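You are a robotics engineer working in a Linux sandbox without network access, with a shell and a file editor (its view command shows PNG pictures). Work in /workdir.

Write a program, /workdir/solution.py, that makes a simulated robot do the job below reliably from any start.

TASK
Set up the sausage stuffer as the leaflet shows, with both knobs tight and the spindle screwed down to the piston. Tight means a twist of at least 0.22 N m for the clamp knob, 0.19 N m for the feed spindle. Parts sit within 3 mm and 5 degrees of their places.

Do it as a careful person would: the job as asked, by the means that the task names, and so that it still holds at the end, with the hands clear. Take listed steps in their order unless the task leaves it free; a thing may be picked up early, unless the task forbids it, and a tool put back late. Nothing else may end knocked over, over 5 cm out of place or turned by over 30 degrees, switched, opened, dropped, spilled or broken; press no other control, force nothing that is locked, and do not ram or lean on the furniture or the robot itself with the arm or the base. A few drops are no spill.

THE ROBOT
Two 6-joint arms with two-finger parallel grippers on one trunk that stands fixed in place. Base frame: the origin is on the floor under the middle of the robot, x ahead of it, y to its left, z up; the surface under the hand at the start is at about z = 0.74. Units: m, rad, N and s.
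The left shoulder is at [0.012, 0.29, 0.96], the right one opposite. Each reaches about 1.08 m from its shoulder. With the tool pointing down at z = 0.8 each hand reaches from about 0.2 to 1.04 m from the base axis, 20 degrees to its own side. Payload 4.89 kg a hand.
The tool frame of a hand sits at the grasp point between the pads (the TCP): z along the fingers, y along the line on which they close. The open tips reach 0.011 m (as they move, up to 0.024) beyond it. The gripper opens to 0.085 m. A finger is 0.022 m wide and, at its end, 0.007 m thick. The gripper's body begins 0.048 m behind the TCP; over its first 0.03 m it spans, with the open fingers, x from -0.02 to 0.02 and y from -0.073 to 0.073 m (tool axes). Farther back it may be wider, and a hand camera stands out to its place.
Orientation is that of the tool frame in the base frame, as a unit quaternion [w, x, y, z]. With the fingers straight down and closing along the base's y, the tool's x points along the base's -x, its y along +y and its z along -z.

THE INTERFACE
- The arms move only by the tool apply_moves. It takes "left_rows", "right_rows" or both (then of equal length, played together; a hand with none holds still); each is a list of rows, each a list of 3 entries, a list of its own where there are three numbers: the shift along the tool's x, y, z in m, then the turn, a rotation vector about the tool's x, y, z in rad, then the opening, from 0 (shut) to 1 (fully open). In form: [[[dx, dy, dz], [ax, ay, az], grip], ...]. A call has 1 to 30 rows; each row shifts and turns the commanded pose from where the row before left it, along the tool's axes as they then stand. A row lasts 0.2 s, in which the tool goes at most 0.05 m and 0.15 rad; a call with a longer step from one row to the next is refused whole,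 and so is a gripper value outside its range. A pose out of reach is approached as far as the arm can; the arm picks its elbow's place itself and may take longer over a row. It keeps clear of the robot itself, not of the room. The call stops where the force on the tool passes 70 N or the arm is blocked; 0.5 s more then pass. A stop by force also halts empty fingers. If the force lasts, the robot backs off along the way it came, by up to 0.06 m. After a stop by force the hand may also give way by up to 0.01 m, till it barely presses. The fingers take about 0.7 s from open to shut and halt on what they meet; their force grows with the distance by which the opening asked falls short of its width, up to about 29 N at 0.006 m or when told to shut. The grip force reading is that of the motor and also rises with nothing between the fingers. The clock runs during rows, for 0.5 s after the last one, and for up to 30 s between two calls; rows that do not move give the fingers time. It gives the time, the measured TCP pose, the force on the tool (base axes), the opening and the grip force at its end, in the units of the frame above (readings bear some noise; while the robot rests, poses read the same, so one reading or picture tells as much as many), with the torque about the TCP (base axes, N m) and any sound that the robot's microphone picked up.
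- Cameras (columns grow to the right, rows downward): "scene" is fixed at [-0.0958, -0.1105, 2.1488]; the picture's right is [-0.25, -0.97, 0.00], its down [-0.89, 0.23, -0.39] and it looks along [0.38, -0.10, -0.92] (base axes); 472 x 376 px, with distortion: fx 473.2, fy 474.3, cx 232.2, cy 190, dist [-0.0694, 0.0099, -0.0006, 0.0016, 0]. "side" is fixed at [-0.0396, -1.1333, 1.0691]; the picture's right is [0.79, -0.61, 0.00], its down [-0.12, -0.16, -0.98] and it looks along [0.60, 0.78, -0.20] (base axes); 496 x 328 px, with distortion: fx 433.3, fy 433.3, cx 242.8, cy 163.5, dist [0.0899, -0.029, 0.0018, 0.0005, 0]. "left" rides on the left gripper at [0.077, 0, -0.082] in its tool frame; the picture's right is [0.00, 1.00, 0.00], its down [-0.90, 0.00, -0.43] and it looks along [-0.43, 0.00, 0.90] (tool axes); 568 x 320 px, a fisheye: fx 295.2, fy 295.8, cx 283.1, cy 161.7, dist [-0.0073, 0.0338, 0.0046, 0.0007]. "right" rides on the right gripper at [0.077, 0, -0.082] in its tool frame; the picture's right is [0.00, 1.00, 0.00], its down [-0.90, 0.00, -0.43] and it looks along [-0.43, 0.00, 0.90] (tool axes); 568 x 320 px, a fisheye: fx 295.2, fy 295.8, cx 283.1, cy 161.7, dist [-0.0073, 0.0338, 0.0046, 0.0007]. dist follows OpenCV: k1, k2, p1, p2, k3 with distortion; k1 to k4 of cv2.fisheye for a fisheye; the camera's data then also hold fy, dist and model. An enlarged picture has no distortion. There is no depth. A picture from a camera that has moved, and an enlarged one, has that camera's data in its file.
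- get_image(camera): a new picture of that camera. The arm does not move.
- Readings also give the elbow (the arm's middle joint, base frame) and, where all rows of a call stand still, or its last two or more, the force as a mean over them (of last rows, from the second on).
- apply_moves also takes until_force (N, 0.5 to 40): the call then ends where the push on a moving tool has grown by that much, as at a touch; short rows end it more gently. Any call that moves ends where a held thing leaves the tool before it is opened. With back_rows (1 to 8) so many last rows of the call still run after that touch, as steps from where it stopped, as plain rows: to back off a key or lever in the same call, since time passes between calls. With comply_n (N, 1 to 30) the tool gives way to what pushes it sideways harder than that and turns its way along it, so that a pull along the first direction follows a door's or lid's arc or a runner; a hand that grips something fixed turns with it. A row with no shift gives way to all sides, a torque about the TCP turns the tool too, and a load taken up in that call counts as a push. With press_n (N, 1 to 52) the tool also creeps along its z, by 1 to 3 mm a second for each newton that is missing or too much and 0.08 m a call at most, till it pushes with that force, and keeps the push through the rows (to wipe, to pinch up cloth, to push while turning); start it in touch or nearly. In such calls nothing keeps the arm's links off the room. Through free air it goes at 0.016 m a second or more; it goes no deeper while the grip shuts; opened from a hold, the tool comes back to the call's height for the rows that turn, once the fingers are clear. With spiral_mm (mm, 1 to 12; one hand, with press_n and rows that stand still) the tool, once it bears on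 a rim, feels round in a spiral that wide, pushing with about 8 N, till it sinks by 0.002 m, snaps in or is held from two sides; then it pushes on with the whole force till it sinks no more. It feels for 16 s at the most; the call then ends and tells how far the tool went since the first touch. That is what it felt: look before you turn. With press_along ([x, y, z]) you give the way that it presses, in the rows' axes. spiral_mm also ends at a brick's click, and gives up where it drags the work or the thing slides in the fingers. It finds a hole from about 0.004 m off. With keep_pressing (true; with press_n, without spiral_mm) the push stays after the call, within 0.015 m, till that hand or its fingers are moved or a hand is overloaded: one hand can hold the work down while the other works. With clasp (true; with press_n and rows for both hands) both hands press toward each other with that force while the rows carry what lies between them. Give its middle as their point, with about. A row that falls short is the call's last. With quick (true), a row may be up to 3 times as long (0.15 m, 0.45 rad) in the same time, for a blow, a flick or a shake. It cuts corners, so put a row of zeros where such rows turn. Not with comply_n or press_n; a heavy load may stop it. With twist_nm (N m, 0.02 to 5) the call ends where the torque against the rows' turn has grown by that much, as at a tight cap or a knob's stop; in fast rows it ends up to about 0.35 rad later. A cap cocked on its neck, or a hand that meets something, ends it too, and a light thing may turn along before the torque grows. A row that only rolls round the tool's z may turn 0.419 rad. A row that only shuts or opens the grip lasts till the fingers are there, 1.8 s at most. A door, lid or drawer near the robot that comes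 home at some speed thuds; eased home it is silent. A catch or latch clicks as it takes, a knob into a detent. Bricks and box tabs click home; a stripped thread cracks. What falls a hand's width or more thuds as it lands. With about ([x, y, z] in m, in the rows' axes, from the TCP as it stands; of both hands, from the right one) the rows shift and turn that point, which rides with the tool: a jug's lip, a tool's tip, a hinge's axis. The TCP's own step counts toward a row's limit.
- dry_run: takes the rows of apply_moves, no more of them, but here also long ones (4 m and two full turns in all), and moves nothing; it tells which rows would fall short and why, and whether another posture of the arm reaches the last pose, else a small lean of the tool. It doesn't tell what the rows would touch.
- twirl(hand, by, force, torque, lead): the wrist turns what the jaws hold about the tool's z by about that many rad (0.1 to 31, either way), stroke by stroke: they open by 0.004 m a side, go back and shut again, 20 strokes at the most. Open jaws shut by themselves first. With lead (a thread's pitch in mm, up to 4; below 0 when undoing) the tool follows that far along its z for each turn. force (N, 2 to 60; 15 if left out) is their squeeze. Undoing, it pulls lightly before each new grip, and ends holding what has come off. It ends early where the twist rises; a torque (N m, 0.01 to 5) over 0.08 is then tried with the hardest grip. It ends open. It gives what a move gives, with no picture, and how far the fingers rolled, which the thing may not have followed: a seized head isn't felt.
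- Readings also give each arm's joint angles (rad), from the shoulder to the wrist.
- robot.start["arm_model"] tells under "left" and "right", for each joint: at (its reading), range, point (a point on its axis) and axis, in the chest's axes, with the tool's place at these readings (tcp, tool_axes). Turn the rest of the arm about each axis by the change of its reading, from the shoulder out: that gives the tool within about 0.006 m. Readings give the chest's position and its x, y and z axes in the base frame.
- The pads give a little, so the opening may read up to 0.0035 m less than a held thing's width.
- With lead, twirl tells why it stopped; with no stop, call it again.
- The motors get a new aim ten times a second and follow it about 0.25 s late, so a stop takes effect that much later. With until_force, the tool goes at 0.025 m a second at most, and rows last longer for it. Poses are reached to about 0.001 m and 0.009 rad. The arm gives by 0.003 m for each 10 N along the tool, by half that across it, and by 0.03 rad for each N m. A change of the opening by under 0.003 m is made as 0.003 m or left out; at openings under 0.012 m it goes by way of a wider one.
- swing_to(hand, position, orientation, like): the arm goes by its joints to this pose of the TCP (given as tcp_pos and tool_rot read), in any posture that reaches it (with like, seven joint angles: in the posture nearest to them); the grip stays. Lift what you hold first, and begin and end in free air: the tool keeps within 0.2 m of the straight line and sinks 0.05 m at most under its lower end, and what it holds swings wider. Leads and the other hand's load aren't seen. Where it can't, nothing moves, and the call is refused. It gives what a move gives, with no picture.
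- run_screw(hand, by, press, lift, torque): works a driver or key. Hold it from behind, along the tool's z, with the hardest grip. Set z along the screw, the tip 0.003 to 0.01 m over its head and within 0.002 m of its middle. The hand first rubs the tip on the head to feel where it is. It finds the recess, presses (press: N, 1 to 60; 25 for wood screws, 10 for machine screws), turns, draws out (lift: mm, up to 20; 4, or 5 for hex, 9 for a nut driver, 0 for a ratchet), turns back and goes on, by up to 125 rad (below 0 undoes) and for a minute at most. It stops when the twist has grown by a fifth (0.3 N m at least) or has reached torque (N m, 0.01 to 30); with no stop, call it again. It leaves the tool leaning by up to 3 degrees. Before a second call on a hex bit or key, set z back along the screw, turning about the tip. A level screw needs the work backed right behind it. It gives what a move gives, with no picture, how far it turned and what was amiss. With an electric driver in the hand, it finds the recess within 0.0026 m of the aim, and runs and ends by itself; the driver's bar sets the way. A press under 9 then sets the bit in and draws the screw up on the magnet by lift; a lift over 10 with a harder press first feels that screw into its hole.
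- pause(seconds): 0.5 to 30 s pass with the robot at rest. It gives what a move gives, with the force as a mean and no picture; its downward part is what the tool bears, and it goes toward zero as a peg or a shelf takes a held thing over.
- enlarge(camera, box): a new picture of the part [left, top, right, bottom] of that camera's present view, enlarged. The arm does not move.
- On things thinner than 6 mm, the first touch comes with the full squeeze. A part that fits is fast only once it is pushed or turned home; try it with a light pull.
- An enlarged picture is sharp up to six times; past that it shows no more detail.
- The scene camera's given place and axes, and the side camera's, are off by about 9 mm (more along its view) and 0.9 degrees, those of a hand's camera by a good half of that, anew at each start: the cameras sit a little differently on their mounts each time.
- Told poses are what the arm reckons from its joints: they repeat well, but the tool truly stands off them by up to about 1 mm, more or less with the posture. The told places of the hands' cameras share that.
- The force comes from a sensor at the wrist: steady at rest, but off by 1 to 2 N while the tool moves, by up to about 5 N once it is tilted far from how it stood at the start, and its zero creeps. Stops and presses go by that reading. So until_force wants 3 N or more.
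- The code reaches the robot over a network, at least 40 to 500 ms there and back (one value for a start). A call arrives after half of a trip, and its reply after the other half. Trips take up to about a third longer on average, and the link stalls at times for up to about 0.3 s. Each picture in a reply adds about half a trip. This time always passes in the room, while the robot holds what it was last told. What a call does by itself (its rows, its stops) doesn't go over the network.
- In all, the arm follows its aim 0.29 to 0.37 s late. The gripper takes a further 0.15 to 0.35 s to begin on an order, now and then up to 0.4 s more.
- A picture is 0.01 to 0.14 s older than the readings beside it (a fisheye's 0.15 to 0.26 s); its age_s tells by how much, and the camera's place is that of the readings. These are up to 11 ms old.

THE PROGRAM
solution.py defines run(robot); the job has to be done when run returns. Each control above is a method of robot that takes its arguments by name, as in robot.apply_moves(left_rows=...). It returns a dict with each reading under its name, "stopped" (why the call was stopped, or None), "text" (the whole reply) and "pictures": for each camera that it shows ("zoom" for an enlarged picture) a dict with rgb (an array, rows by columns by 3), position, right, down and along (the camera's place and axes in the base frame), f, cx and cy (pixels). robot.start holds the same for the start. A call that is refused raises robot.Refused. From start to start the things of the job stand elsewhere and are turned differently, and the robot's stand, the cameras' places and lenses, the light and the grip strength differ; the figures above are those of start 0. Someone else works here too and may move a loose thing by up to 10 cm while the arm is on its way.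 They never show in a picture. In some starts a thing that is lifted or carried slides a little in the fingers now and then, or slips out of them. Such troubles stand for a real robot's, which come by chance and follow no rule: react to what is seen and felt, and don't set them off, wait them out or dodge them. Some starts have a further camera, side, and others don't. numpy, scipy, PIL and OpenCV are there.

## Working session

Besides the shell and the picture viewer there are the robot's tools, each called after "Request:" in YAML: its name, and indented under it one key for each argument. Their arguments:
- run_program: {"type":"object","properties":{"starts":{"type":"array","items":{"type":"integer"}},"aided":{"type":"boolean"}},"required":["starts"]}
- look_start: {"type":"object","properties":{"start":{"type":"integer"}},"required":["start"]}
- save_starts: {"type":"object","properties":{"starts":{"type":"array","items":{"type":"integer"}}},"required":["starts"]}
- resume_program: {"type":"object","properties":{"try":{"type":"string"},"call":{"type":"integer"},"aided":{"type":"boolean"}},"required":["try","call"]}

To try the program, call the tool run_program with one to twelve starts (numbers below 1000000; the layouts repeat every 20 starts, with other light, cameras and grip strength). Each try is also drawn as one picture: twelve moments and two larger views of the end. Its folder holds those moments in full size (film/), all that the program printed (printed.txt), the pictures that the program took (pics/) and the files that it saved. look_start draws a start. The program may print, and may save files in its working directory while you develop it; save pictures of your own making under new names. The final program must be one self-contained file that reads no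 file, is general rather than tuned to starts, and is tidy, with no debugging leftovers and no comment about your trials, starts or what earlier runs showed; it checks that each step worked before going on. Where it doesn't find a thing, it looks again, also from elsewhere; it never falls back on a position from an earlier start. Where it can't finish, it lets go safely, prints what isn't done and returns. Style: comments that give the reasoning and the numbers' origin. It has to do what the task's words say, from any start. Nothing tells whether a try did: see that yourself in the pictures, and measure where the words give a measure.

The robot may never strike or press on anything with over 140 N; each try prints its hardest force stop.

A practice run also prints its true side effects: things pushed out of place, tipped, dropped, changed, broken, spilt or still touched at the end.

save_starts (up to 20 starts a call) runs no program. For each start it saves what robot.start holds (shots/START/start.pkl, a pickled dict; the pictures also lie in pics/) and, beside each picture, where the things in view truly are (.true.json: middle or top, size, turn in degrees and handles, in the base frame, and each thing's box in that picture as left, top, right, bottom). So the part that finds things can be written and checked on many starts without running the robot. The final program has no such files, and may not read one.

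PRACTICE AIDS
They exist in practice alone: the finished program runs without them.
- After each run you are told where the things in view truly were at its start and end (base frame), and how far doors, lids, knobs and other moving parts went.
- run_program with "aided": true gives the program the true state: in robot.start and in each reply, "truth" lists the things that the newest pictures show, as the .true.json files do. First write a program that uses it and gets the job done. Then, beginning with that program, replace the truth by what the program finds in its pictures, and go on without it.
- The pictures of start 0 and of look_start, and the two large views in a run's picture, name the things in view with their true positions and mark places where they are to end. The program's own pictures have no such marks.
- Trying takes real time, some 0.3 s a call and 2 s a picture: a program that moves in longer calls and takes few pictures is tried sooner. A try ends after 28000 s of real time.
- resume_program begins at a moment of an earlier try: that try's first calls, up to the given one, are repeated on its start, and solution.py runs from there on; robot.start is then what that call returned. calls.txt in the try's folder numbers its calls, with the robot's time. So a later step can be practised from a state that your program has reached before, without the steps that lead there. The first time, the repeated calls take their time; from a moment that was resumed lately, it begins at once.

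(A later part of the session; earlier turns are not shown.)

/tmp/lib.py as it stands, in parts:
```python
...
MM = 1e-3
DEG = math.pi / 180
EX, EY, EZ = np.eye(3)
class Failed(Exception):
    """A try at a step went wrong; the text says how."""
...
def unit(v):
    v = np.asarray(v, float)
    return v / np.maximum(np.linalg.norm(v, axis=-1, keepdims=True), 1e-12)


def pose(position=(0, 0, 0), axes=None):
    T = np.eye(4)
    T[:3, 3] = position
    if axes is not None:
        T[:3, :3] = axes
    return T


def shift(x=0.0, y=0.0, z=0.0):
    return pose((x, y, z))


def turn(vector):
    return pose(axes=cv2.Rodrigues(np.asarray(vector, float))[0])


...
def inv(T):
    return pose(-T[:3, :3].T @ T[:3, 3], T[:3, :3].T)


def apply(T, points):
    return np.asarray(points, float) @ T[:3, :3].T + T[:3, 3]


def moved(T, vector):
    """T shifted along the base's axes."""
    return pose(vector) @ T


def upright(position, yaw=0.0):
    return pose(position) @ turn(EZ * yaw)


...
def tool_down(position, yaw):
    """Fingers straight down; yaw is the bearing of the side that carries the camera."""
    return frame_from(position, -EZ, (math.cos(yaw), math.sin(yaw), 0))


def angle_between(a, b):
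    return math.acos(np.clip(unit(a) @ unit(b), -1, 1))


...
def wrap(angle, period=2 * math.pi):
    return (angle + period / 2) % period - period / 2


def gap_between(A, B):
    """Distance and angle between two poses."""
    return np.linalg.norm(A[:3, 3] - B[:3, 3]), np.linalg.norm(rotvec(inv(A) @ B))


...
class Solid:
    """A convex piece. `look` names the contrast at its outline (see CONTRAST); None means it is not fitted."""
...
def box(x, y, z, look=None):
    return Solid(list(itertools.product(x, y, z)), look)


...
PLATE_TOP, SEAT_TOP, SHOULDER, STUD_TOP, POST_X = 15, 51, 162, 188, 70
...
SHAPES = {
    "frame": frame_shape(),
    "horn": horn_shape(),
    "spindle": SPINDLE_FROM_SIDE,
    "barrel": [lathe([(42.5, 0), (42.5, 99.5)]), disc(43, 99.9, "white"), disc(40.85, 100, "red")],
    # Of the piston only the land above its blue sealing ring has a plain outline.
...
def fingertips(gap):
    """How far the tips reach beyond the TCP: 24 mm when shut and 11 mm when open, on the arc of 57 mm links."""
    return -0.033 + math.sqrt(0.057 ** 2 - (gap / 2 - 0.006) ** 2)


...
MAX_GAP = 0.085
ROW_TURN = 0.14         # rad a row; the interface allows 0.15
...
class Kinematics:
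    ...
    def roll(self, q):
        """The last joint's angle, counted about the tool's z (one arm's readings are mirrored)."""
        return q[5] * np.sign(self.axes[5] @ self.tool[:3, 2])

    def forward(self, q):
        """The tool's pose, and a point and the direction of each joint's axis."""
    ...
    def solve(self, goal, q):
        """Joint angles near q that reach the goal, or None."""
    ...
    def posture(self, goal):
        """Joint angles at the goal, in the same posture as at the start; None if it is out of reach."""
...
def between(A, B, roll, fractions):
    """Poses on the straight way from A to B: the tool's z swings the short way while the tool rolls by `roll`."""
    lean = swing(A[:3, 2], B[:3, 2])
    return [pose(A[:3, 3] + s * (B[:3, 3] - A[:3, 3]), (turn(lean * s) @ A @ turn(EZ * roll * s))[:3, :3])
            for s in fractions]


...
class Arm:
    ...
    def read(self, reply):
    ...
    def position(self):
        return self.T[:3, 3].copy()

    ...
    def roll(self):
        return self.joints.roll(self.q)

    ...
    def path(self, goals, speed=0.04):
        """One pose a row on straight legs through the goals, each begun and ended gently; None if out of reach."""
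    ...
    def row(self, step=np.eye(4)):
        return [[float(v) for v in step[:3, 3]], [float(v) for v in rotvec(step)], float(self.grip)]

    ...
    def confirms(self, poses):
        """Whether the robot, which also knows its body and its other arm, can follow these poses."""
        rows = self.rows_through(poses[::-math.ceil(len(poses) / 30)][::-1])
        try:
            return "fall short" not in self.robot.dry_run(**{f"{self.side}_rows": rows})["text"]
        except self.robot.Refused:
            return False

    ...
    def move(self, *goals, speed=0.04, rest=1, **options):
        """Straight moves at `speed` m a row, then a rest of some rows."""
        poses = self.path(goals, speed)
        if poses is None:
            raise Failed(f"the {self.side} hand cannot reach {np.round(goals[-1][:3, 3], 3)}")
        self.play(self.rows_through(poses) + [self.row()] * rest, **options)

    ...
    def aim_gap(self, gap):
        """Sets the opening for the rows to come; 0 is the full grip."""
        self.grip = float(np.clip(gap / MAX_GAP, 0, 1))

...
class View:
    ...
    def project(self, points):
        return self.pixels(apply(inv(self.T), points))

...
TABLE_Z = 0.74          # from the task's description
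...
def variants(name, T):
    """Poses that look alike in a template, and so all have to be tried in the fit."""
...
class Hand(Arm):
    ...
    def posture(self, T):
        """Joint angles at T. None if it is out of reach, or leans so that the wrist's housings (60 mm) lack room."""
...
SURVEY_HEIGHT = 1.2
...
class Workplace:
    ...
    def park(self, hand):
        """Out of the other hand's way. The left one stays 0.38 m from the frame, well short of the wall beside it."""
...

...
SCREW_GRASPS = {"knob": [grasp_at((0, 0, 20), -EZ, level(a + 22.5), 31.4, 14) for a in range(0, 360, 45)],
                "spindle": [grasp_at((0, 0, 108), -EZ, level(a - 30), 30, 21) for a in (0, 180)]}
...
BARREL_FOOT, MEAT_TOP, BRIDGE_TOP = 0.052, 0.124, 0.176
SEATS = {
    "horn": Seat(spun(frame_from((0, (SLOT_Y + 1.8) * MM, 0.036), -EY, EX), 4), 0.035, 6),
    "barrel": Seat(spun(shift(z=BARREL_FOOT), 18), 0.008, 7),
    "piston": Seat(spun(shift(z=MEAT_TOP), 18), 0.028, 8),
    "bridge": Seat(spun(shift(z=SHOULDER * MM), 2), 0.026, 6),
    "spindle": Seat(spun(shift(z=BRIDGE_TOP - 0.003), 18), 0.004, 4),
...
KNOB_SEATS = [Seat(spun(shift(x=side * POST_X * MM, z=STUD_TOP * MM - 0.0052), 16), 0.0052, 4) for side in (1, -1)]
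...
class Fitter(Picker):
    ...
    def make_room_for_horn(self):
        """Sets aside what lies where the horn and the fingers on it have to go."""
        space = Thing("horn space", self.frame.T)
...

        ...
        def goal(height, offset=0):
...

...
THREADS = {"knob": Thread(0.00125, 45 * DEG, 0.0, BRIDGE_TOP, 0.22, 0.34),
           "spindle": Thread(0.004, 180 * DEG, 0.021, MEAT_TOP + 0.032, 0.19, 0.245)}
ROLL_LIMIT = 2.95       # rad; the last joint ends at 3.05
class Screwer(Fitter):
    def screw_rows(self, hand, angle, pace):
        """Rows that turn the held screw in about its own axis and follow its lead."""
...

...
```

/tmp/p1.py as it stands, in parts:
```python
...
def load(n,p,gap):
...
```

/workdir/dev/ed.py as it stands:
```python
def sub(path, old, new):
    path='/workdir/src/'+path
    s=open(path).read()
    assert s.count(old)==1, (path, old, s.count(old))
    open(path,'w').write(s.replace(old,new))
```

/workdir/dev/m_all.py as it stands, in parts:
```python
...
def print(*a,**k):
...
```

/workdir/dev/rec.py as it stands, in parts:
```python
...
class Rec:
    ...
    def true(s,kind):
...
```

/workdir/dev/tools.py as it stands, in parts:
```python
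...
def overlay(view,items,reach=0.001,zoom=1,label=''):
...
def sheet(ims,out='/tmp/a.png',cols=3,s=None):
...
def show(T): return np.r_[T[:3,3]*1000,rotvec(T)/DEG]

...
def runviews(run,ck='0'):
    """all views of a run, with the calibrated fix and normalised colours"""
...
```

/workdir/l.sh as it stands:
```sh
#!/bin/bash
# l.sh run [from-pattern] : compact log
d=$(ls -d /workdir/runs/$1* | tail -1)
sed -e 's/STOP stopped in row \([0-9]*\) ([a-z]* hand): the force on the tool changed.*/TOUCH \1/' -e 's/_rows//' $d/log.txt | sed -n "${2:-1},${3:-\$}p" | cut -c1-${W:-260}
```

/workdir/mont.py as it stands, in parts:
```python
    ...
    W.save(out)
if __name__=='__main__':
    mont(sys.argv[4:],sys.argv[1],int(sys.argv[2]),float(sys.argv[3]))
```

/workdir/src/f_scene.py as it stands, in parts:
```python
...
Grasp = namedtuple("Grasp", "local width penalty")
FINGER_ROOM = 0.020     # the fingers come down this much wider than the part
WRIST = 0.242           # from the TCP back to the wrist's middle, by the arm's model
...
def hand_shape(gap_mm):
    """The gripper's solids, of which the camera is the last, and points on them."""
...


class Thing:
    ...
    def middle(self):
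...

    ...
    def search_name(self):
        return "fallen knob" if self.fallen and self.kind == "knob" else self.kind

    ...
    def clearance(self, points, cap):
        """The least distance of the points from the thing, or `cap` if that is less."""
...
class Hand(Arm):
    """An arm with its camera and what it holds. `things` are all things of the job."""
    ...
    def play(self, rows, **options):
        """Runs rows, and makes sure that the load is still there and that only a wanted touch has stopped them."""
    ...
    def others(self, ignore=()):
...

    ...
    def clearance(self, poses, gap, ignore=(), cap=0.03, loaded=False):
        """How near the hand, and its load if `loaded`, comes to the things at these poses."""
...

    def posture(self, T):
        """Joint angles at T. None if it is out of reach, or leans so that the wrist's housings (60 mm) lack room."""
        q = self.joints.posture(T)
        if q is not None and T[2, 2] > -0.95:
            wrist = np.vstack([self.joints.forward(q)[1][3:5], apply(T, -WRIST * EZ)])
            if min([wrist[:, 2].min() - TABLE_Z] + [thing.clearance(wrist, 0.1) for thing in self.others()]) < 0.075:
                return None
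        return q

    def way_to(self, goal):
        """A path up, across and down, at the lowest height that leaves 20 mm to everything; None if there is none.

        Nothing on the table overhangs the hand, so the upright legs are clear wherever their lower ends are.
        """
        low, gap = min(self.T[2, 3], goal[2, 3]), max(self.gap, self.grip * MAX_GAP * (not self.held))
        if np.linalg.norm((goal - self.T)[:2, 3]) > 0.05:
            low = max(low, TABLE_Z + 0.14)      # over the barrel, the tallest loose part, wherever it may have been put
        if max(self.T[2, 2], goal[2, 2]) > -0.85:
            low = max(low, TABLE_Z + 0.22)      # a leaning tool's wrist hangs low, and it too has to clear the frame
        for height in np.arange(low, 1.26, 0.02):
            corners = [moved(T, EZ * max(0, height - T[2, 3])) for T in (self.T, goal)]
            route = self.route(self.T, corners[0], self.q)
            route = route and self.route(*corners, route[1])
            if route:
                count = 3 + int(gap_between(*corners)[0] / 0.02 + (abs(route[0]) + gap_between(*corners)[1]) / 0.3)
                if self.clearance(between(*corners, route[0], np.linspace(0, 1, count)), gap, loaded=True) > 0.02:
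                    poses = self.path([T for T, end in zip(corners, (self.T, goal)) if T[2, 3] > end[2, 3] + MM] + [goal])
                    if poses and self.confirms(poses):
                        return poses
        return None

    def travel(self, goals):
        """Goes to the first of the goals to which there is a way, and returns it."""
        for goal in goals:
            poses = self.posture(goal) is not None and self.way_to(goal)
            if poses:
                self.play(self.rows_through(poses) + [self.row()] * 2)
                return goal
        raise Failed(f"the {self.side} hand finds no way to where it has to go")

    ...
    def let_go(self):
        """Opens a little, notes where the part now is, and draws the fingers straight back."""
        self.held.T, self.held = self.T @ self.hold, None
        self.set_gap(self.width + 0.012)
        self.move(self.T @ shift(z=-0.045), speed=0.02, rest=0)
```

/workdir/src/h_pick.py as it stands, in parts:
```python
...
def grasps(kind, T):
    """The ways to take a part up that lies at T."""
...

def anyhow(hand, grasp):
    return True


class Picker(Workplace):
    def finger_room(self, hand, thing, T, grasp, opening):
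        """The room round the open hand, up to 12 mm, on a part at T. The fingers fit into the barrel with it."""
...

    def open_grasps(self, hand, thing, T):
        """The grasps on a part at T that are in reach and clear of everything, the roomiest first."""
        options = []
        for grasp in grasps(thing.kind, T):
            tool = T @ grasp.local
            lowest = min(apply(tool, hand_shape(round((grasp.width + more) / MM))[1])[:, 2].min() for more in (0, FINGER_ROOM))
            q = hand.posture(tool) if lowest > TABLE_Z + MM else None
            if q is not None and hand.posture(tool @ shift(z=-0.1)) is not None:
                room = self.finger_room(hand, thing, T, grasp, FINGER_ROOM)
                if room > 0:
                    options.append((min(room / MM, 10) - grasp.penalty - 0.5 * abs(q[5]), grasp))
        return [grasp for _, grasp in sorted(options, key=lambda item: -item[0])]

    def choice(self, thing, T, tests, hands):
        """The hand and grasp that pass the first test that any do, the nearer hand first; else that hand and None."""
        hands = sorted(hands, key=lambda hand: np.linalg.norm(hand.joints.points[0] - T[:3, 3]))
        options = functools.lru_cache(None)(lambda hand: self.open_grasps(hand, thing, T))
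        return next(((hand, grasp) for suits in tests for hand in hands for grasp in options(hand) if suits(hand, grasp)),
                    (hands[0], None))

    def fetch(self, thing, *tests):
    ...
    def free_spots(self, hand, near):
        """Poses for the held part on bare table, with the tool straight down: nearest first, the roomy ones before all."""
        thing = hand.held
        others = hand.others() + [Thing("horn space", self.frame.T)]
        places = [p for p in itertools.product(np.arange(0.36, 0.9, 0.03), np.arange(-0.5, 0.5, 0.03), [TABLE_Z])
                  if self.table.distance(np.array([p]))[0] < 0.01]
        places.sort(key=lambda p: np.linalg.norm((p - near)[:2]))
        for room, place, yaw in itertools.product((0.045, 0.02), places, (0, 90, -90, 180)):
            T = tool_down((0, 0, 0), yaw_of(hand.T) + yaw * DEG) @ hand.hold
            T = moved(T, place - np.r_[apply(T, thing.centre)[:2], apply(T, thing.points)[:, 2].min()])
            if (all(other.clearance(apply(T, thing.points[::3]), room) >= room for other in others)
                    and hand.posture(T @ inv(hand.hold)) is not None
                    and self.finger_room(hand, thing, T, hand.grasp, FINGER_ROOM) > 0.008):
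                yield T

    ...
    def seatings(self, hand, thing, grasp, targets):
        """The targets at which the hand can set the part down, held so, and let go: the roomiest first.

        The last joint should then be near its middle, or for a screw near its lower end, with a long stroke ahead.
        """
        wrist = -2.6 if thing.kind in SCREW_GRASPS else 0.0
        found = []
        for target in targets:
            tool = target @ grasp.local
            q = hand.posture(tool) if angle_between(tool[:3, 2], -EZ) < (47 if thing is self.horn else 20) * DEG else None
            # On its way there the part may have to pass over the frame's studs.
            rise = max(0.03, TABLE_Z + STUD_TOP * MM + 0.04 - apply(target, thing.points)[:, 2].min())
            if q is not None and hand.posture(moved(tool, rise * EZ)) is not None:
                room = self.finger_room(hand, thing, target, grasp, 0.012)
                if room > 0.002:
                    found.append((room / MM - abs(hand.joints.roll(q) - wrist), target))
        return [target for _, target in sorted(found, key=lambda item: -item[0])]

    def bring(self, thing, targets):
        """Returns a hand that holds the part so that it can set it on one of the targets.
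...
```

```bash
cd /workdir && W=170 ./l.sh 026_start4 | sed -n '/^352 /,/^378 /p' | grep -v "^   # fit" | cut -c1-170; cat > /tmp/k7.py <<'E'
exec(open('/workdir/dev/tools.py').read())
vs,st=runviews('026_start0'); ks=[k for k in sorted(vs) if 182<k<196]
T=vs[[k for k in sorted(vs) if k>194][0]].meta['things'][7]; print(ks,show(T),angle_between(T[:3,2],EZ)/DEG, vs[ks[-1]].meta['truth']['clamp knob'])
sheet([overlay(vs[k],[(SHAPES['knob'],T)],label=k) for k in ks],cols=4,s=400)
E
python3 /tmp/k7.py
```

```text
352 mv left=3 t=919.9 p=[0.8309,0.0818,0.9446] F=[0.12,-0.77,1.07] M=[0.04,0.45,0.2] gap=0.0317 g=30.8 q6=2.508  
353 mv left=3 t=921.6 p=[0.8309,0.0818,0.9446] F=[0.07,-0.55,1.15] M=[0.1,0.09,0.25] gap=0.0317 g=30.7 q6=2.48  
354 mv left=3 t=923.4 p=[0.8309,0.0818,0.9445] F=[0.23,-0.37,1.06] M=[0.02,-0.29,0.47] gap=0.0317 g=30.9 q6=2.45  
355 mv left=3 t=925.1 p=[0.8309,0.0818,0.9445] F=[1.05,-0.57,0.94] M=[0.04,-0.54,0.4] gap=0.0317 g=29.9 q6=2.421  
356 mv left=3 t=927.1 p=[0.8308,0.0818,0.9445] F=[0.05,0.14,0.22] M=[-0.04,-0.01,0.0] gap=0.0436 g=0.1 q6=2.41  
357 mv left=6 t=929.4 p=[0.8314,0.0821,0.9893] F=[-0.1,-0.5,0.2] M=[0.07,-0.03,-0.01] gap=0.0436 g=0.0 q6=2.4  
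360 pause seconds=0.5 t=932.5 p=[0.4227,-0.5996,1.2032] F=[0.31,0.74,0.01] M=[-0.09,0.05,-0.01] gap=0.0432 g=0.0 q6=-0.796  
   # CHECKPOINT 6 360
   # STEP screwing the spindle tight
362 mv left=21 t=939.0 p=[0.4203,0.3948,1.1993] F=[0.14,0.02,0.17] M=[0.01,0.02,0.0] gap=0.0436 g=0.1 q6=-0.312  
364 mv right=22 t=945.1 p=[0.5576,-0.0252,0.9129] F=[0.37,0.76,0.0] M=[-0.07,0.04,0.01] gap=0.0851 g=0.1 q6=-0.209  
367 mv right=17 t=950.9 p=[0.5583,-0.0256,0.9098] F=[0.33,0.63,0.12] M=[-0.09,0.07,0.01] gap=0.0851 g=0.0 q6=1.353  
370 mv right=21 t=957.9 p=[0.5561,-0.0339,0.8192] F=[0.32,0.46,0.12] M=[-0.02,0.03,0.01] gap=0.0851 g=0.1 q6=-0.881  
372 mv right=5 t=961.0 p=[0.5551,-0.0324,0.8091] F=[0.38,0.5,0.03] M=[-0.04,0.05,0.0] gap=0.0337 g=0.1 q6=-0.869  
373 mv right=13 until_force=6 t=964.6 p=[0.5565,-0.0292,0.7693] F=[0.3,0.4,0.3] M=[-0.03,0.04,0.01] gap=0.0337 g=0.1 q6=-0.866  
374 mv right=3 t=967.0 p=[0.5565,-0.0293,0.7694] F=[0.27,0.36,0.44] M=[0.0,0.09,0.03] gap=0.0135 g=31.0 q6=-0.866  
375 mv right=9 t=969.9 p=[0.5564,-0.0289,0.8197] F=[0.34,0.54,-1.28] M=[-0.06,0.07,-0.02] gap=0.0135 g=30.5 q6=-0.867  
   # PRINT Try 1: the right hand finds no way to where it has to go.
   # PRINT Try 2: the right hand finds no way to where it has to go.
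380 mv right=17 t=1036.7 p=[0.573,-0.021,0.7962] F=[0.51,0.76,-1.59] M=[-0.13,0.06,0.02] gap=0.0135 g=30.4 q6=-2.412  
381 mv right=21 until_force=4 t=1040.7 p=[0.5726,-0.0205,0.7741] F=[0.2,0.8,0.0] M=[-0.1,0.15,0.03] gap=0.0135 g=30.3 q6=-2.41 TOUCH 16
382 mv right=3 t=1042.8 p=[0.5726,-0.0205,0.7741] F=[0.46,1.0,0.06] M=[-0.12,0.1,0.03] gap=0.0257 g=0.0 q6=-2.41  
383 mv right=6 t=1045.0 p=[0.5726,-0.0209,0.8194] F=[0.3,0.6,-0.6] M=[-0.07,0.07,-0.02] gap=0.0257 g=0.0 q6=-2.412  
385 mv right=30 t=1052.7 p=[0.42,-0.5997,1.2001] F=[0.9,1.3,0.1] M=[-0.17,0.15,-0.02] gap=0.0257 g=0.1 q6=-0.806  
386 mv right=1 t=1053.9 p=[0.4201,-0.6,1.2] F=[0.79,1.22,0.08] M=[-0.15,0.12,-0.03] gap=0.0257 g=0.0 q6=-0.808  
387 mv left=14 t=1057.9 p=[0.7702,0.3404,1.2] F=[-0.41,0.06,0.4] M=[0.0,-0.06,-0.01] gap=0.0436 g=0.1 q6=-0.079  
390 mv left=12 t=1062.6 p=[0.53,0.3399,1.2001] F=[-0.09,-0.28,-0.07] M=[0.06,0.01,0.01] gap=0.0436 g=0.0 q6=-0.117  
393 mv right=19 t=1068.8 p=[0.7714,-0.2005,1.2005] F=[0.78,0.94,-0.38] M=[-0.12,0.13,-0.02] gap=0.0257 g=0.1 q6=0.115  
396 mv right=12 t=1073.5 p=[0.5296,-0.1989,1.2] F=[0.71,0.52,-0.14] M=[-0.04,0.18,-0.01] gap=0.0257 g=0.1 q6=0.183  
400 mv left=9 t=1088.1 p=[0.4197,0.3943,1.2001] F=[0.07,-0.18,0.32] M=[0.05,0.02,0.0] gap=0.0436 g=0.0 q6=-0.311  
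402 mv right=14 t=1092.4 p=[0.5732,-0.0182,0.9137] F=[0.6,0.94,-0.28] M=[-0.13,0.08,0.0] gap=0.0851 g=0.1 q6=-0.206  
405 mv right=17 t=1098.1 p=[0.5747,-0.0192,0.9111] F=[1.06,0.62,0.03] M=[-0.08,0.16,0.0] gap=0.0851 g=0.0 q6=1.361  
408 mv right=10 t=1102.9 p=[0.5823,-0.0221,0.8191] F=[0.65,0.73,-0.01] M=[-0.1,0.12,0.01] gap=0.0851 g=0.0 q6=0.707  
410 mv right=5 t=1106.0 p=[0.5818,-0.0213,0.8093] F=[0.5,0.64,0.17] M=[-0.07,0.1,0.02] gap=0.034 g=0.1 q6=0.703  
411 mv right=13 until_force=6 t=1109.7 p=[0.5783,-0.0202,0.7696] F=[0.5,0.8,0.1] M=[-0.1,0.1,0.03] gap=0.034 g=0.1 q6=0.709  
412 mv right=3 t=1111.9 p=[0.5784,-0.0202,0.7697] F=[0.58,0.81,0.17] M=[-0.08,0.09,0.02] gap=0.0139 g=31.1 q6=0.709  
413 mv right=9 t=1114.8 p=[0.5783,-0.0204,0.8198] F=[0.3,1.17,-1.56] M=[-0.17,0.03,0.0] gap=0.0135 g=30.4 q6=0.705  
   # PRINT Try 3: the right hand finds no way to where it has to go.
   # PRINT Try 4: the right hand finds no way to where it has to go.
418 mv right=3 t=1155.7 p=[0.5723,-0.0205,0.7965] F=[0.92,0.92,-1.71] M=[-0.16,0.06,0.02] gap=0.0135 g=30.8 q6=0.735  
419 mv right=21 until_force=4 t=1160.0 p=[0.5731,-0.0205,0.773] F=[0.8,0.8,-1.7] M=[-0.13,0.12,0.02] gap=0.0135 g=30.6 q6=0.735 TOUCH 17
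420 mv right=3 t=1162.1 p=[0.5731,-0.0205,0.7727] F=[0.71,0.58,-0.4] M=[-0.07,0.16,0.02] gap=0.0257 g=0.1 q6=0.735  
421 mv right=6 t=1164.3 p=[0.5726,-0.0206,0.8177] F=[0.7,0.6,-0.5] M=[-0.09,0.11,0.0] gap=0.0257 g=0.0 q6=0.735  
423 mv right=27 t=1171.3 p=[0.4183,-0.6002,1.1992] F=[0.5,0.6,-0.11] M=[-0.09,0.15,-0.01] gap=0.0257 g=0.1 q6=-0.808  
424 mv left=14 t=1175.2 p=[0.6697,0.18,1.2002] F=[0.21,-0.41,0.5] M=[0.06,0.04,0.02] gap=0.0436 g=0.1 q6=0.168  
427 mv left=11 t=1179.7 p=[0.4304,0.1808,1.1997] F=[0.07,-0.28,0.0] M=[0.07,0.01,0.0] gap=0.0436 g=0.1 q6=0.264  
430 mv right=14 t=1184.9 p=[0.6705,-0.3597,1.1991] F=[0.45,0.64,-0.32] M=[-0.07,0.07,0.02] gap=0.0257 g=0.0 q6=-0.119  
433 mv right=12 t=1189.6 p=[0.4297,-0.3597,1.1995] F=[0.22,0.65,-0.22] M=[-0.08,0.04,-0.01] gap=0.0257 g=0.0 q6=-0.206  
437 mv left=11 t=1204.6 p=[0.4198,0.394,1.2015] F=[-0.15,-0.37,0.31] M=[0.11,-0.06,0.0] gap=0.0436 g=0.0 q6=-0.307  
439 mv right=17 t=1209.6 p=[0.5721,-0.0194,0.9104] F=[0.61,0.78,-0.16] M=[-0.08,0.06,0.01] gap=0.0851 g=0.0 q6=-0.208  
442 mv right=17 t=1215.2 p=[0.5736,-0.0197,0.9113] F=[0.28,0.87,-0.3] M=[-0.11,0.06,0.0] gap=0.0851 g=0.1 q6=1.367  
445 mv right=10 t=1219.9 p=[0.5811,-0.0218,0.8192] F=[0.23,0.7,0.27] M=[-0.1,0.02,0.02] gap=0.0851 g=0.1 q6=0.721  
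447 mv right=5 t=1223.0 p=[0.5801,-0.0218,0.8089] F=[0.19,0.88,0.0] M=[-0.1,0.02,0.02] gap=0.034 g=0.2 q6=0.712  
448 mv right=12 until_force=6 t=1226.5 p=[0.5758,-0.021,0.7697] F=[0.5,0.8,0.2] M=[-0.1,0.08,0.02] gap=0.034 g=0.1 q6=0.716  
449 mv right=3 t=1228.8 p=[0.5762,-0.02,0.7698] F=[0.34,0.81,0.19] M=[-0.08,0.05,0.01] gap=0.0139 g=31.0 q6=0.726  
450 mv right=9 t=1231.6 p=[0.5761,-0.0204,0.8194] F=[0.31,1.03,-1.7] M=[-0.16,0.03,0.0] gap=0.0139 g=30.6 q6=0.724  
   # PRINT Try 5: the right hand finds no way to where it has to go.
   # PRINT Try 6: the right hand finds no way to where it has to go.
   # PRINT Not done: screwing the spindle tight
455 mv right=3 t=1290.1 p=[0.5716,-0.0205,0.7975] F=[0.53,0.88,-1.65] M=[-0.12,-0.01,0.02] gap=0.0139 g=30.9 q6=0.75  
456 mv right=21 until_force=4 t=1294.5 p=[0.5721,-0.0205,0.7729] F=[0.4,0.8,0.1] M=[-0.11,0.07,0.03] gap=0.0139 g=31.0 q6=0.75 TOUCH 18
457 mv right=3 t=1296.6 p=[0.5721,-0.0205,0.7729] F=[0.39,0.9,0.25] M=[-0.1,0.07,0.02] gap=0.0261 g=0.1 q6=0.75  
458 mv right=6 t=1298.8 p=[0.5718,-0.0208,0.8178] F=[0.4,1.0,-0.3] M=[-0.14,0.07,-0.01] gap=0.0261 g=0.1 q6=0.75  
460 mv right=27 t=1305.8 p=[0.42,-0.6007,1.199] F=[0.4,0.95,-0.2] M=[-0.15,0.08,0.01] gap=0.0261 g=0.0 q6=-0.805  
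[185, 188, 191, 194] [ 359.575 -260.455  765.743   17.207  150.004    6.544] 150.7148444476864 [{'name': 'clamp knob', 'centre': [0.48, -0.534, 0.75], 'size': [0.034, 0.034, 0.02], 'yaw': 2.0, 'tilt': 0, 'foot_top_z': [0.74, 0.76]}, {'name': 'clamp knob', 'centre': [0.364, -0.26, 0.757], 'size': [0.034, 0.034, 0.02], 'yaw': -101.0, 'tilt': 152, 'foot_top_z': [0.738, 0.775]}]
```

View /tmp/a.png

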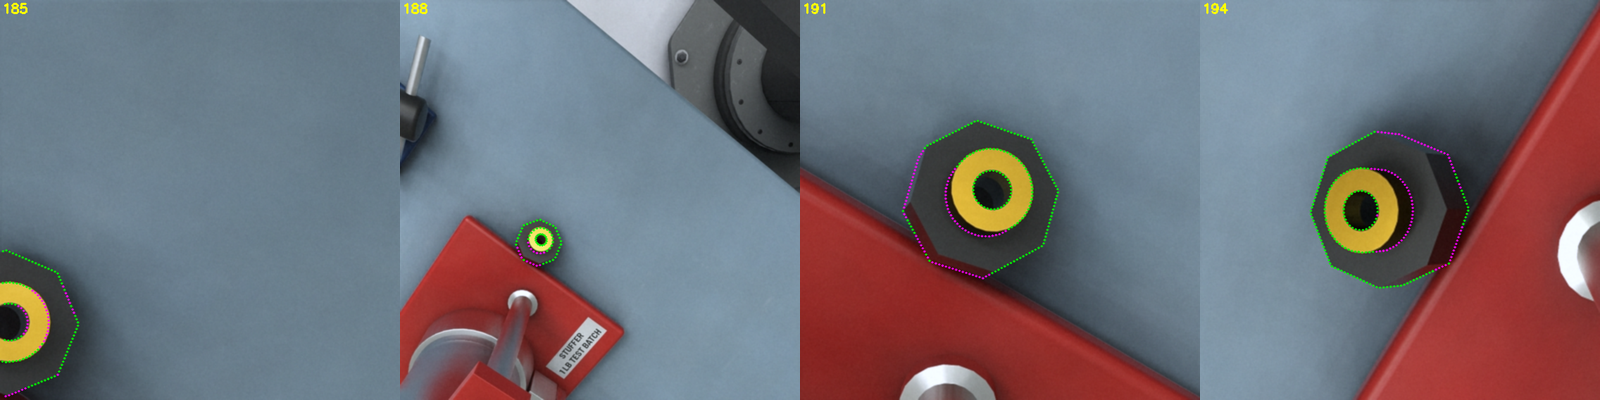

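```bash
cd /workdir && ls shots/4 shots/4/pics 2>/dev/null | head -20; cat > /tmp/k8.py <<'E'
exec(open('/workdir/dev/tools.py').read())
for s in range(20):
    st=pickle.load(open(f'/workdir/shots/{s}/start.pkl','rb'))
    tr={}
    for f in glob.glob(f'/workdir/shots/{s}/**/*.true.json',recursive=True):
        j=json.load(open(f)); j=j['things'] if isinstance(j,dict) and 'things' in j else j
        for t in j: tr[t['name']]=t
    c=np.array(tr['stuffer frame']['centre']); yaw=tr['stuffer frame']['yaw']*DEG
    ax=c[:2]+0.00495*np.array([-math.sin(yaw),math.cos(yaw)])
    class R: start=st
    out=[]
    for side in ('left','right'):
        a=Arm(R,side); best=0
        for z in np.arange(0.98,1.25,0.005):
            if any(a.joints.posture(tool_down((*ax,z),y)) is not None for y in (math.pi,)): best=z
        out.append(round(best,3))
    print(s,np.round(ax,3),out,np.round(st['chest position'],3))
print((shift(z=TABLE_Z+BRIDGE_TOP-0.003)@SCREW_GRASPS['spindle'][0].local)[2,3])
E
python3 /tmp/k8.py
```

```text
shots/4:
pics
start.pkl

shots/4/pics:
000_left.json
000_left.png
000_left.true.json
000_right.json
000_right.png
000_right.true.json
000_scene.json
000_scene.png
000_scene.true.json
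000_side.json
000_side.png
000_side.true.json
0 [ 0.484 -0.247] [np.float64(1.17), np.float64(1.245)] [-0.    0.    0.96]
1 [0.607 0.088] [np.float64(1.245), np.float64(1.23)] [-0.    0.    0.96]
2 [0.612 0.135] [np.float64(1.245), np.float64(1.18)] [ 0.   -0.    0.96]
3 [0.624 0.064] [np.float64(1.245), np.float64(1.235)] [0.   0.   0.96]
4 [0.811 0.015] [np.float64(1.055), np.float64(1.02)] [-0.    0.    0.96]
5 [ 0.721 -0.003] [np.float64(1.175), np.float64(1.185)] [-0.   -0.    0.96]
6 [0.561 0.059] [np.float64(1.245), np.float64(1.245)] [0.   0.   0.96]
7 [0.782 0.034] [np.float64(1.12), np.float64(1.055)] [-0.   -0.    0.96]
8 [ 0.734 -0.021] [np.float64(1.145), np.float64(1.18)] [-0.   -0.    0.96]
9 [ 0.616 -0.054] [np.float64(1.245), np.float64(1.245)] [-0.   -0.    0.96]
10 [0.437 0.066] [np.float64(1.245), np.float64(1.245)] [-0.   -0.    0.96]
11 [ 0.56  -0.009] [np.float64(1.245), np.float64(1.245)] [0.   0.   0.96]
12 [0.713 0.141] [np.float64(1.245), np.float64(1.035)] [ 0.   -0.    0.96]
13 [ 0.783 -0.007] [np.float64(1.08), np.float64(1.095)] [-0.    0.    0.96]
14 [ 0.668 -0.018] [np.float64(1.225), np.float64(1.245)] [0.   0.   0.96]
15 [0.679 0.008] [np.float64(1.23), np.float64(1.22)] [ 0.   -0.    0.96]
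16 [0.638 0.021] [np.float64(1.245), np.float64(1.245)] [0.   0.   0.96]
17 [ 0.644 -0.017] [np.float64(1.245), np.float64(1.245)] [-0.    0.    0.96]
18 [0.574 0.017] [np.float64(1.245), np.float64(1.245)] [-0.    0.    0.96]
19 [0.463 0.006] [np.float64(1.245), np.float64(1.245)] [0.   0.   0.96]
1.023284989117881
```

```bash
cd /workdir && cat > /tmp/e5.py <<'E'
exec(open('/workdir/dev/ed.py').read())
s=open('/workdir/src/f_scene.py').read()
a=s.index('    def posture(self, T):'); b=s.index('    def travel(')
s=s[:a]+'''    def posture(self, T):
        """Joint angles at T. None if it is out of reach, or leans so far that camera or wrist (60 mm) lack room."""
        q = self.joints.posture(T)
        if q is not None and T[2, 2] > -0.95:
            wrist = np.vstack([self.joints.forward(q)[1][3:5], apply(T, -WRIST * EZ)])
            room = min([wrist[:, 2].min() - TABLE_Z] + [thing.clearance(wrist, 0.1) for thing in self.others()])
            if room < 0.075 or apply(T, hand_shape(0)[0][-1].corners)[:, 2].min() < TABLE_Z + 0.01:
                return None
        return q

    def above(self, T, height):
        """T raised to a height, or as near to it as the arm reaches."""
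        raised = (moved(T, rise * EZ) for rise in np.arange(height - T[2, 3], MM, -0.004))
        return next((P for P in raised if self.joints.posture(P) is not None), T)

    def way_to(self, goal):
        """A path up, across and down, at the lowest height that leaves 20 mm to everything, or failing that 8 mm.

        Nothing on the table overhangs the hand, so the upright legs are clear wherever their lower ends are.
        """
        low, gap = min(self.T[2, 3], goal[2, 3]), max(self.gap, self.grip * MAX_GAP * (not self.held))
        if np.linalg.norm((goal - self.T)[:2, 3]) > 0.05:
            low = max(low, TABLE_Z + 0.14)      # over the barrel, the tallest loose part, wherever it may have been put
        if max(self.T[2, 2], goal[2, 2]) > -0.85:
            low = max(low, TABLE_Z + 0.22)      # a leaning tool's wrist hangs low, and it too has to clear the frame
        for room, height in itertools.product((0.02, 0.008), np.arange(low, 1.26, 0.02)):
            corners = [self.above(T, height) for T in (self.T, goal)]
            route = self.route(self.T, corners[0], self.q)
            route = route and self.route(*corners, route[1])
            if route:
                distance, angle = gap_between(*corners)
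                count = 3 + int((distance + 0.1 * max(angle, abs(route[0]))) / room)
                if self.clearance(between(*corners, route[0], np.linspace(0, 1, count)), gap, loaded=True) > room:
                    poses = self.path([T for T, end in zip(corners, (self.T, goal)) if T is not end] + [goal])
                    if poses and self.confirms(poses):
                        return poses
        return None

'''+s[b:]
open('/workdir/src/f_scene.py','w').write(s)
sub('f_scene.py','''        self.move(self.T @ shift(z=-0.045), speed=0.02, rest=0)
''','''        back = 0.045 if self.path([self.T @ shift(z=-0.05)]) else 0.03
        self.move(self.T @ shift(z=-back), speed=0.02, rest=0)
''')
sub('h_pick.py','''def anyhow(''','''def leaning(grasp, angle):
    """The grasp tipped about the line on which the fingers close, with their leading corners as deep as before."""
    corner = shift(x=math.copysign(0.011, -angle), z=fingertips(grasp.width))
    return Grasp(grasp.local @ corner @ turn(EY * angle) @ inv(corner), grasp.width, grasp.penalty)


def anyhow(''')
s=open('/workdir/src/h_pick.py').read()
a=s.index('    def open_grasps('); b=s.index('    def choice(')
s=s[:a]+'''    def open_grasps(self, hand, thing, T):
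        """The grasps on a part at T that are in reach and clear of everything, the roomiest first.

        Only where there are none, as close by the frame, does the tool lean away.
        """
        options = []
        for leans in ((0,), (22, -22), (35, -35)):
            for grasp in (leaning(grasp, lean * DEG) for grasp in grasps(thing.kind, T) for lean in leans):
                tool = T @ grasp.local
                fingers = np.vstack([hand_shape(round((grasp.width + more) / MM))[1] for more in (0, FINGER_ROOM)])
                q = hand.posture(tool) if apply(tool, fingers)[:, 2].min() > TABLE_Z + MM else None
                if q is not None and hand.posture(tool @ shift(z=-0.1)) is not None:
                    room = self.finger_room(hand, thing, T, grasp, FINGER_ROOM)
                    if room > 0:
                        options.append((min(room / MM, 10) - grasp.penalty - 0.5 * abs(q[5]), grasp))
            if options:
                break
        return [grasp for _, grasp in sorted(options, key=lambda item: -item[0])]

'''+s[b:]
open('/workdir/src/h_pick.py','w').write(s)
sub('h_pick.py','''        """Poses for the held part on bare table, with the tool straight down: nearest first, the roomy ones before all."""
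''','''        """Poses for the held part on bare table: the nearest first, but all the roomy ones before the others.

        The part is turned as it hangs from an upright tool, and then set level if that takes less than 37 degrees.
        """
''')
sub('h_pick.py','''            T = moved(T, place - np.r_''','''            tilt = wrap(angle_between(T[:3, 2], EZ), 90 * DEG)
            T = turn(unit(np.cross(T[:3, 2], EZ)) * tilt) @ T if abs(tilt) < 37 * DEG else T
            T = moved(T, place - np.r_''')
sub('h_pick.py','''rise = max(0.03, TABLE_Z + STUD_TOP * MM + 0.04 - apply''','''rise = max(0.022, TABLE_Z + STUD_TOP * MM + 0.008 - apply''')
E
python3 /tmp/e5.py; cat > dev/fake.py <<'E'
"""Kinematic stand-in: tests planning only (no pictures, no contact)."""
exec(open('/workdir/dev/tools.py').read())
import time,traceback
class Fake:
    class Refused(Exception): pass
    def __init__(s,start):
        s.start=start; s.state=dict(start); s.arms={k:Arm(s,k) for k in('left','right')}; s.width={}; s.n=0; s.W=None; s.least=1
    def dry_run(s,**k): return {'text':''}
    def apply_moves(s,left_rows=None,right_rows=None,**o):
        side='left' if left_rows else 'right'; a=s.arms[side]; s.n+=1
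        for d,r,g in left_rows or right_rows:
            assert np.linalg.norm(d)<=0.0501 and (np.linalg.norm(r)<=0.1501 or np.linalg.norm(r[:2])<1e-3),(d,r)
            a.T=a.T@pose(d)@turn(r); q=a.joints.solve(a.T,a.q); assert q is not None and (q>a.joints.low-.021).all() and (q<a.joints.high+.021).all(),'unreachable row'; a.q=q
        full=np.zeros(7); full[a.joints.used]=a.q
        s.state.update({f'{side}_tcp_pos':a.T[:3,3].tolist(),f'{side}_tool_rot':np.roll(Rotation.from_matrix(a.T[:3,:3]).as_quat(),1),
            f'{side}_joint angles':full,f'{side}_finger_gap':g*MAX_GAP if g>0 else s.width[side],'stopped':None})
        return s.state
_take=Hand.take
def take(h,thing,g): h.robot.width[h.side]=g.width; h.robot.log.append(f'{h.side[0]}:{thing.kind}'); _take(h,thing,g)
Hand.take=take
Hand.measure_hold=lambda h:None
_lg=Hand.let_go
def let_go(h):
    t=h.held; _lg(h)
    if not any(o.held is t for o in h.robot.W.hands):
        low=apply(t.T,t.points)[:,2].min()
        if low<TABLE_Z: t.T=moved(t.T,EZ*(TABLE_Z-low)); h.robot.log.append('down')
Hand.let_go=let_go
class FJob(Job):
    def check(s,hand,thing,reach,earlier=()): return [1]
    def search(s,*a): pass
    def survey(s): pass
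    def sight_frame(s,h): pass
    def place(s,thing,seat):
        targets=[s.frame.T@T for T in seat.poses]; hand=s.bring(thing,targets)
        t=s.seatings(hand,thing,hand.grasp,targets)
        if not t: raise Failed('no seating')
        g=t[0]@inv(hand.hold); hand.travel([moved(g,EZ*(seat.entry+0.012))]); hand.move(g)
        if thing.kind in THREADS:
            hand.play(s.screw_rows(hand,ROLL_LIMIT-hand.roll,ROW_TURN))
            hand.move(moved(hand.T,EZ*(TABLE_Z+THREADS[thing.kind].home-(hand.T@hand.hold)[2,3])))
        hand.let_go(); s.fitted.append(thing)
def layout(k):
    f=sorted(glob.glob(f'/workdir/runs/*_start{k}/ck_0.pkl'))
    f=[x for x in f if '/024' in x or '/02'>x[13:16] or True][-1]
    st=pickle.load(open(f,'rb')); R=Fake(st['start']); W=FJob(R); R.W=W; R.log=[]
    W.table=Solid(st['table'])
    for t,T in zip(W.things,st['T']): t.T=T
    for h in W.hands: h.move(tool_down((*h.position[:2],SURVEY_HEIGHT),math.pi))
    return W
def shove(W,t,rng,fall):
    for _ in range(300):
        T=upright(np.r_[t.middle[:2]+rng.uniform(-.08,.08,2),TABLE_Z],rng.uniform(-np.pi,np.pi) if fall else 0)
        if t.kind=='knob' and fall: v=variants('fallen knob',T); T=v[rng.choice([1,4+rng.integers(12),16+rng.integers(12),28+rng.integers(3)])]
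        else:
            R=pose(axes=t.T[:3,:3]); R=T@R; T=moved(R,np.r_[T[:2,3]-apply(R,t.centre)[:2],TABLE_Z-apply(R,t.points)[:,2].min()])
        p=apply(T,t.points)
        if all(o.clearance(p,0.01)>(0.001 if fall else 0.008) for o in W.things if o is not t) and W.table.distance(p.mean(0)[None])[0]<0.04:
            t.T=T; t.fallen=fall; return
def job(k,seed=None,fall=False,verbose=False):
    W=layout(k); rng=np.random.default_rng(seed); t0=time.time(); out=[]
    steps=[(W.horn,SEATS['horn']),(W.barrel,SEATS['barrel']),(W.piston,SEATS['piston']),(W.bridge,SEATS['bridge']),*zip(W.knobs,KNOB_SEATS),(W.spindle,SEATS['spindle'])]
    W.make_room_for_horn()
    for t,seat in steps:
        if seed is not None: shove(W,t,rng,fall)
        n=len(W.robot.log); T0=t.T; t1=time.time()
        try: W.place(t,seat); ok=True
        except Failed as e:
            ok=False; out.append(f'FAIL[{t.kind} at {np.round(apply(T0,t.centre),3)} tilt {angle_between(T0[:3,2],EZ)/DEG:.0f} fr {np.round(apply(inv(W.frame.T)@T0,t.centre)[:2],3)}: {e}]')
            if verbose: traceback.print_exc(); return W
            for h in W.hands: h.held=None; h.aim_gap(MAX_GAP); h.play([h.row()])
            t.T=W.frame.T@seat.poses[0]; W.fitted.append(t)
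        l=W.robot.log[n:]
        if len(l)>(2 if t is W.spindle else 1) or time.time()-t1>15: out.append(','.join(l)+(f'<{angle_between(T0[:3,2],EZ)/DEG:.0f}>' if t.kind=='knob' else '')+f'({time.time()-t1:.0f}s)')
    for h in W.hands: W.park(h)
    print(k,seed,f'{time.time()-t0:.0f}s',' '.join(out),flush=True)
if __name__=='__main__':
    mode=sys.argv[1]
    for k in map(int,sys.argv[3:]):
        try: job(k,None if mode=='n' else int(sys.argv[2])*100+k,mode=='f')
        except Exception as e: print(k,'CRASH',repr(e),traceback.format_exc().splitlines()[-5:])
E
export OMP_NUM_THREADS=1 OPENBLAS_NUM_THREADS=1; (python3 dev/fake.py n 0 0 1 2 3 4 5 6 7 > /tmp/f1.txt 2>&1 &  python3 dev/fake.py n 0 8 9 10 11 12 13 14 15 16 > /tmp/f2.txt 2>&1; wait); cat /tmp/f1.txt /tmp/f2.txt | cut -c1-400
```

```text
0 None 7s FAIL[spindle at [ 0.346 -0.43   0.744] tilt 95 fr [0.127 0.189]: no hand finds a hold on the spindle]
1 None 7s FAIL[bridge at [0.393 0.249 0.745] tilt 0 fr [ 0.246 -0.107]: no hand finds a hold on the bridge]
2 None 9s FAIL[spindle at [ 0.711 -0.088  0.749] tilt 88 fr [ 0.129 -0.206]: no hand finds a hold on the spindle]
3 None 9s 
4 None 14s r:knob,down,l:knob<0>(6s)
5 None 9s 
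6 None 9s 
7 None 17s r:knob,down,l:knob<0>(5s)
8 None 9s 
9 None 9s 
10 None 8s 
11 None 10s 
12 None 11s 
13 None 106s FAIL[knob at [ 0.59  -0.416  0.75 ] tilt 0 fr [0.18  0.414]: the right hand finds no way to where it has to go] r:knob<0>(94s)
14 None 9s 
15 None 9s 
16 None 8s 
```

```bash
cd /workdir && cat > /tmp/k8.py <<'E'
exec(open('/workdir/dev/tools.py').read())
for s in range(20):
    st=pickle.load(open(f'/workdir/shots/{s}/start.pkl','rb'))
    tr={}
    for f in glob.glob(f'/workdir/shots/{s}/**/*.true.json',recursive=True):
        j=json.load(open(f)); j=j['things'] if isinstance(j,dict) and 'things' in j else j
        for t in j: tr[t['name']]=t
    c=np.array(tr['stuffer frame']['centre']); yaw=tr['stuffer frame']['yaw']*DEG
    ax=c[:2]+0.00495*np.array([-math.sin(yaw),math.cos(yaw)])
    class R: start=st
    out=[]
    for d,need in ((0.07,0.974),(-0.07,0.974),(0,1.046)):
        p=ax+d*np.array([math.cos(yaw),math.sin(yaw)]); m=[]
        for side in ('left','right'):
            a=Arm(R,side); u=unit(p-a.joints.points[0][:2]); best=-0.1
            for r in np.arange(-0.1,0.1,0.003):
                if a.joints.posture(tool_down((*(p+r*u),need),math.pi)) is not None: best=r
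            m.append(round(best*1000))
        out.append(m)
    print(s,np.round(ax,3),tr['stuffer frame']['yaw'],out)
E
python3 /tmp/k8.py
```

```text
0 [ 0.484 -0.247] 177.0 [[98, 98], [50, 98], [65, 98]]
1 [0.607 0.088] 167.0 [[98, 98], [98, 95], [98, 98]]
2 [0.612 0.135] -8.0 [[98, 56], [98, 98], [98, 74]]
3 [0.624 0.064] -91.0 [[98, 98], [98, 92], [98, 98]]
4 [0.811 0.015] -107.0 [[14, 68], [41, -37], [2, -10]]
5 [ 0.721 -0.003] -6.0 [[35, 47], [98, 98], [71, 74]]
6 [0.561 0.059] 5.0 [[98, 98], [98, 98], [98, 98]]
7 [0.782 0.034] 3.0 [[5, -31], [98, 92], [38, 2]]
8 [ 0.734 -0.021] -176.0 [[98, 98], [20, 38], [50, 71]]
9 [ 0.616 -0.054] -76.0 [[95, 98], [98, 98], [98, 98]]
10 [0.437 0.066] -93.0 [[98, 98], [98, 98], [98, 98]]
11 [ 0.56  -0.009] -177.0 [[98, 98], [98, 98], [98, 98]]
12 [0.713 0.141] -91.0 [[98, 68], [98, -25], [98, -4]]
13 [ 0.783 -0.007] 178.0 [[98, 98], [-19, -10], [17, 23]]
14 [ 0.668 -0.018] 26.0 [[98, 86], [98, 98], [98, 98]]
15 [0.679 0.008] 106.0 [[98, 98], [86, 98], [98, 98]]
16 [0.638 0.021] 41.0 [[98, 86], [98, 98], [98, 98]]
17 [ 0.644 -0.017] 176.0 [[98, 98], [95, 98], [98, 98]]
18 [0.574 0.017] 176.0 [[98, 98], [98, 98], [98, 98]]
19 [0.463 0.006] -165.0 [[98, 98], [98, 98], [98, 98]]
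```

```bash
cd /workdir && cat > /tmp/k9.py <<'E'
exec(open('/workdir/dev/tools.py').read())
vs,st=runviews('024_start13'); ks=sorted(vs)[8:16]; F=st['T'][0]
blk=[box((-24,24),(-79,-44),(15,50),'white')]
ims=[]
for k in ks[:6]:
    v=vs[k]; im=overlay(v,[(blk,F)],zoom=3); c=(v.project(apply(F,[[0,-.06,.035]]))[0]*3).astype(int)
    im=cv2.copyMakeBorder(im,300,300,300,300,0); ims.append(im[c[1]+100:c[1]+500,c[0]+100:c[0]+500])
sheet(ims,cols=3)
E
python3 /tmp/k9.py
```

```text
(no output)
```

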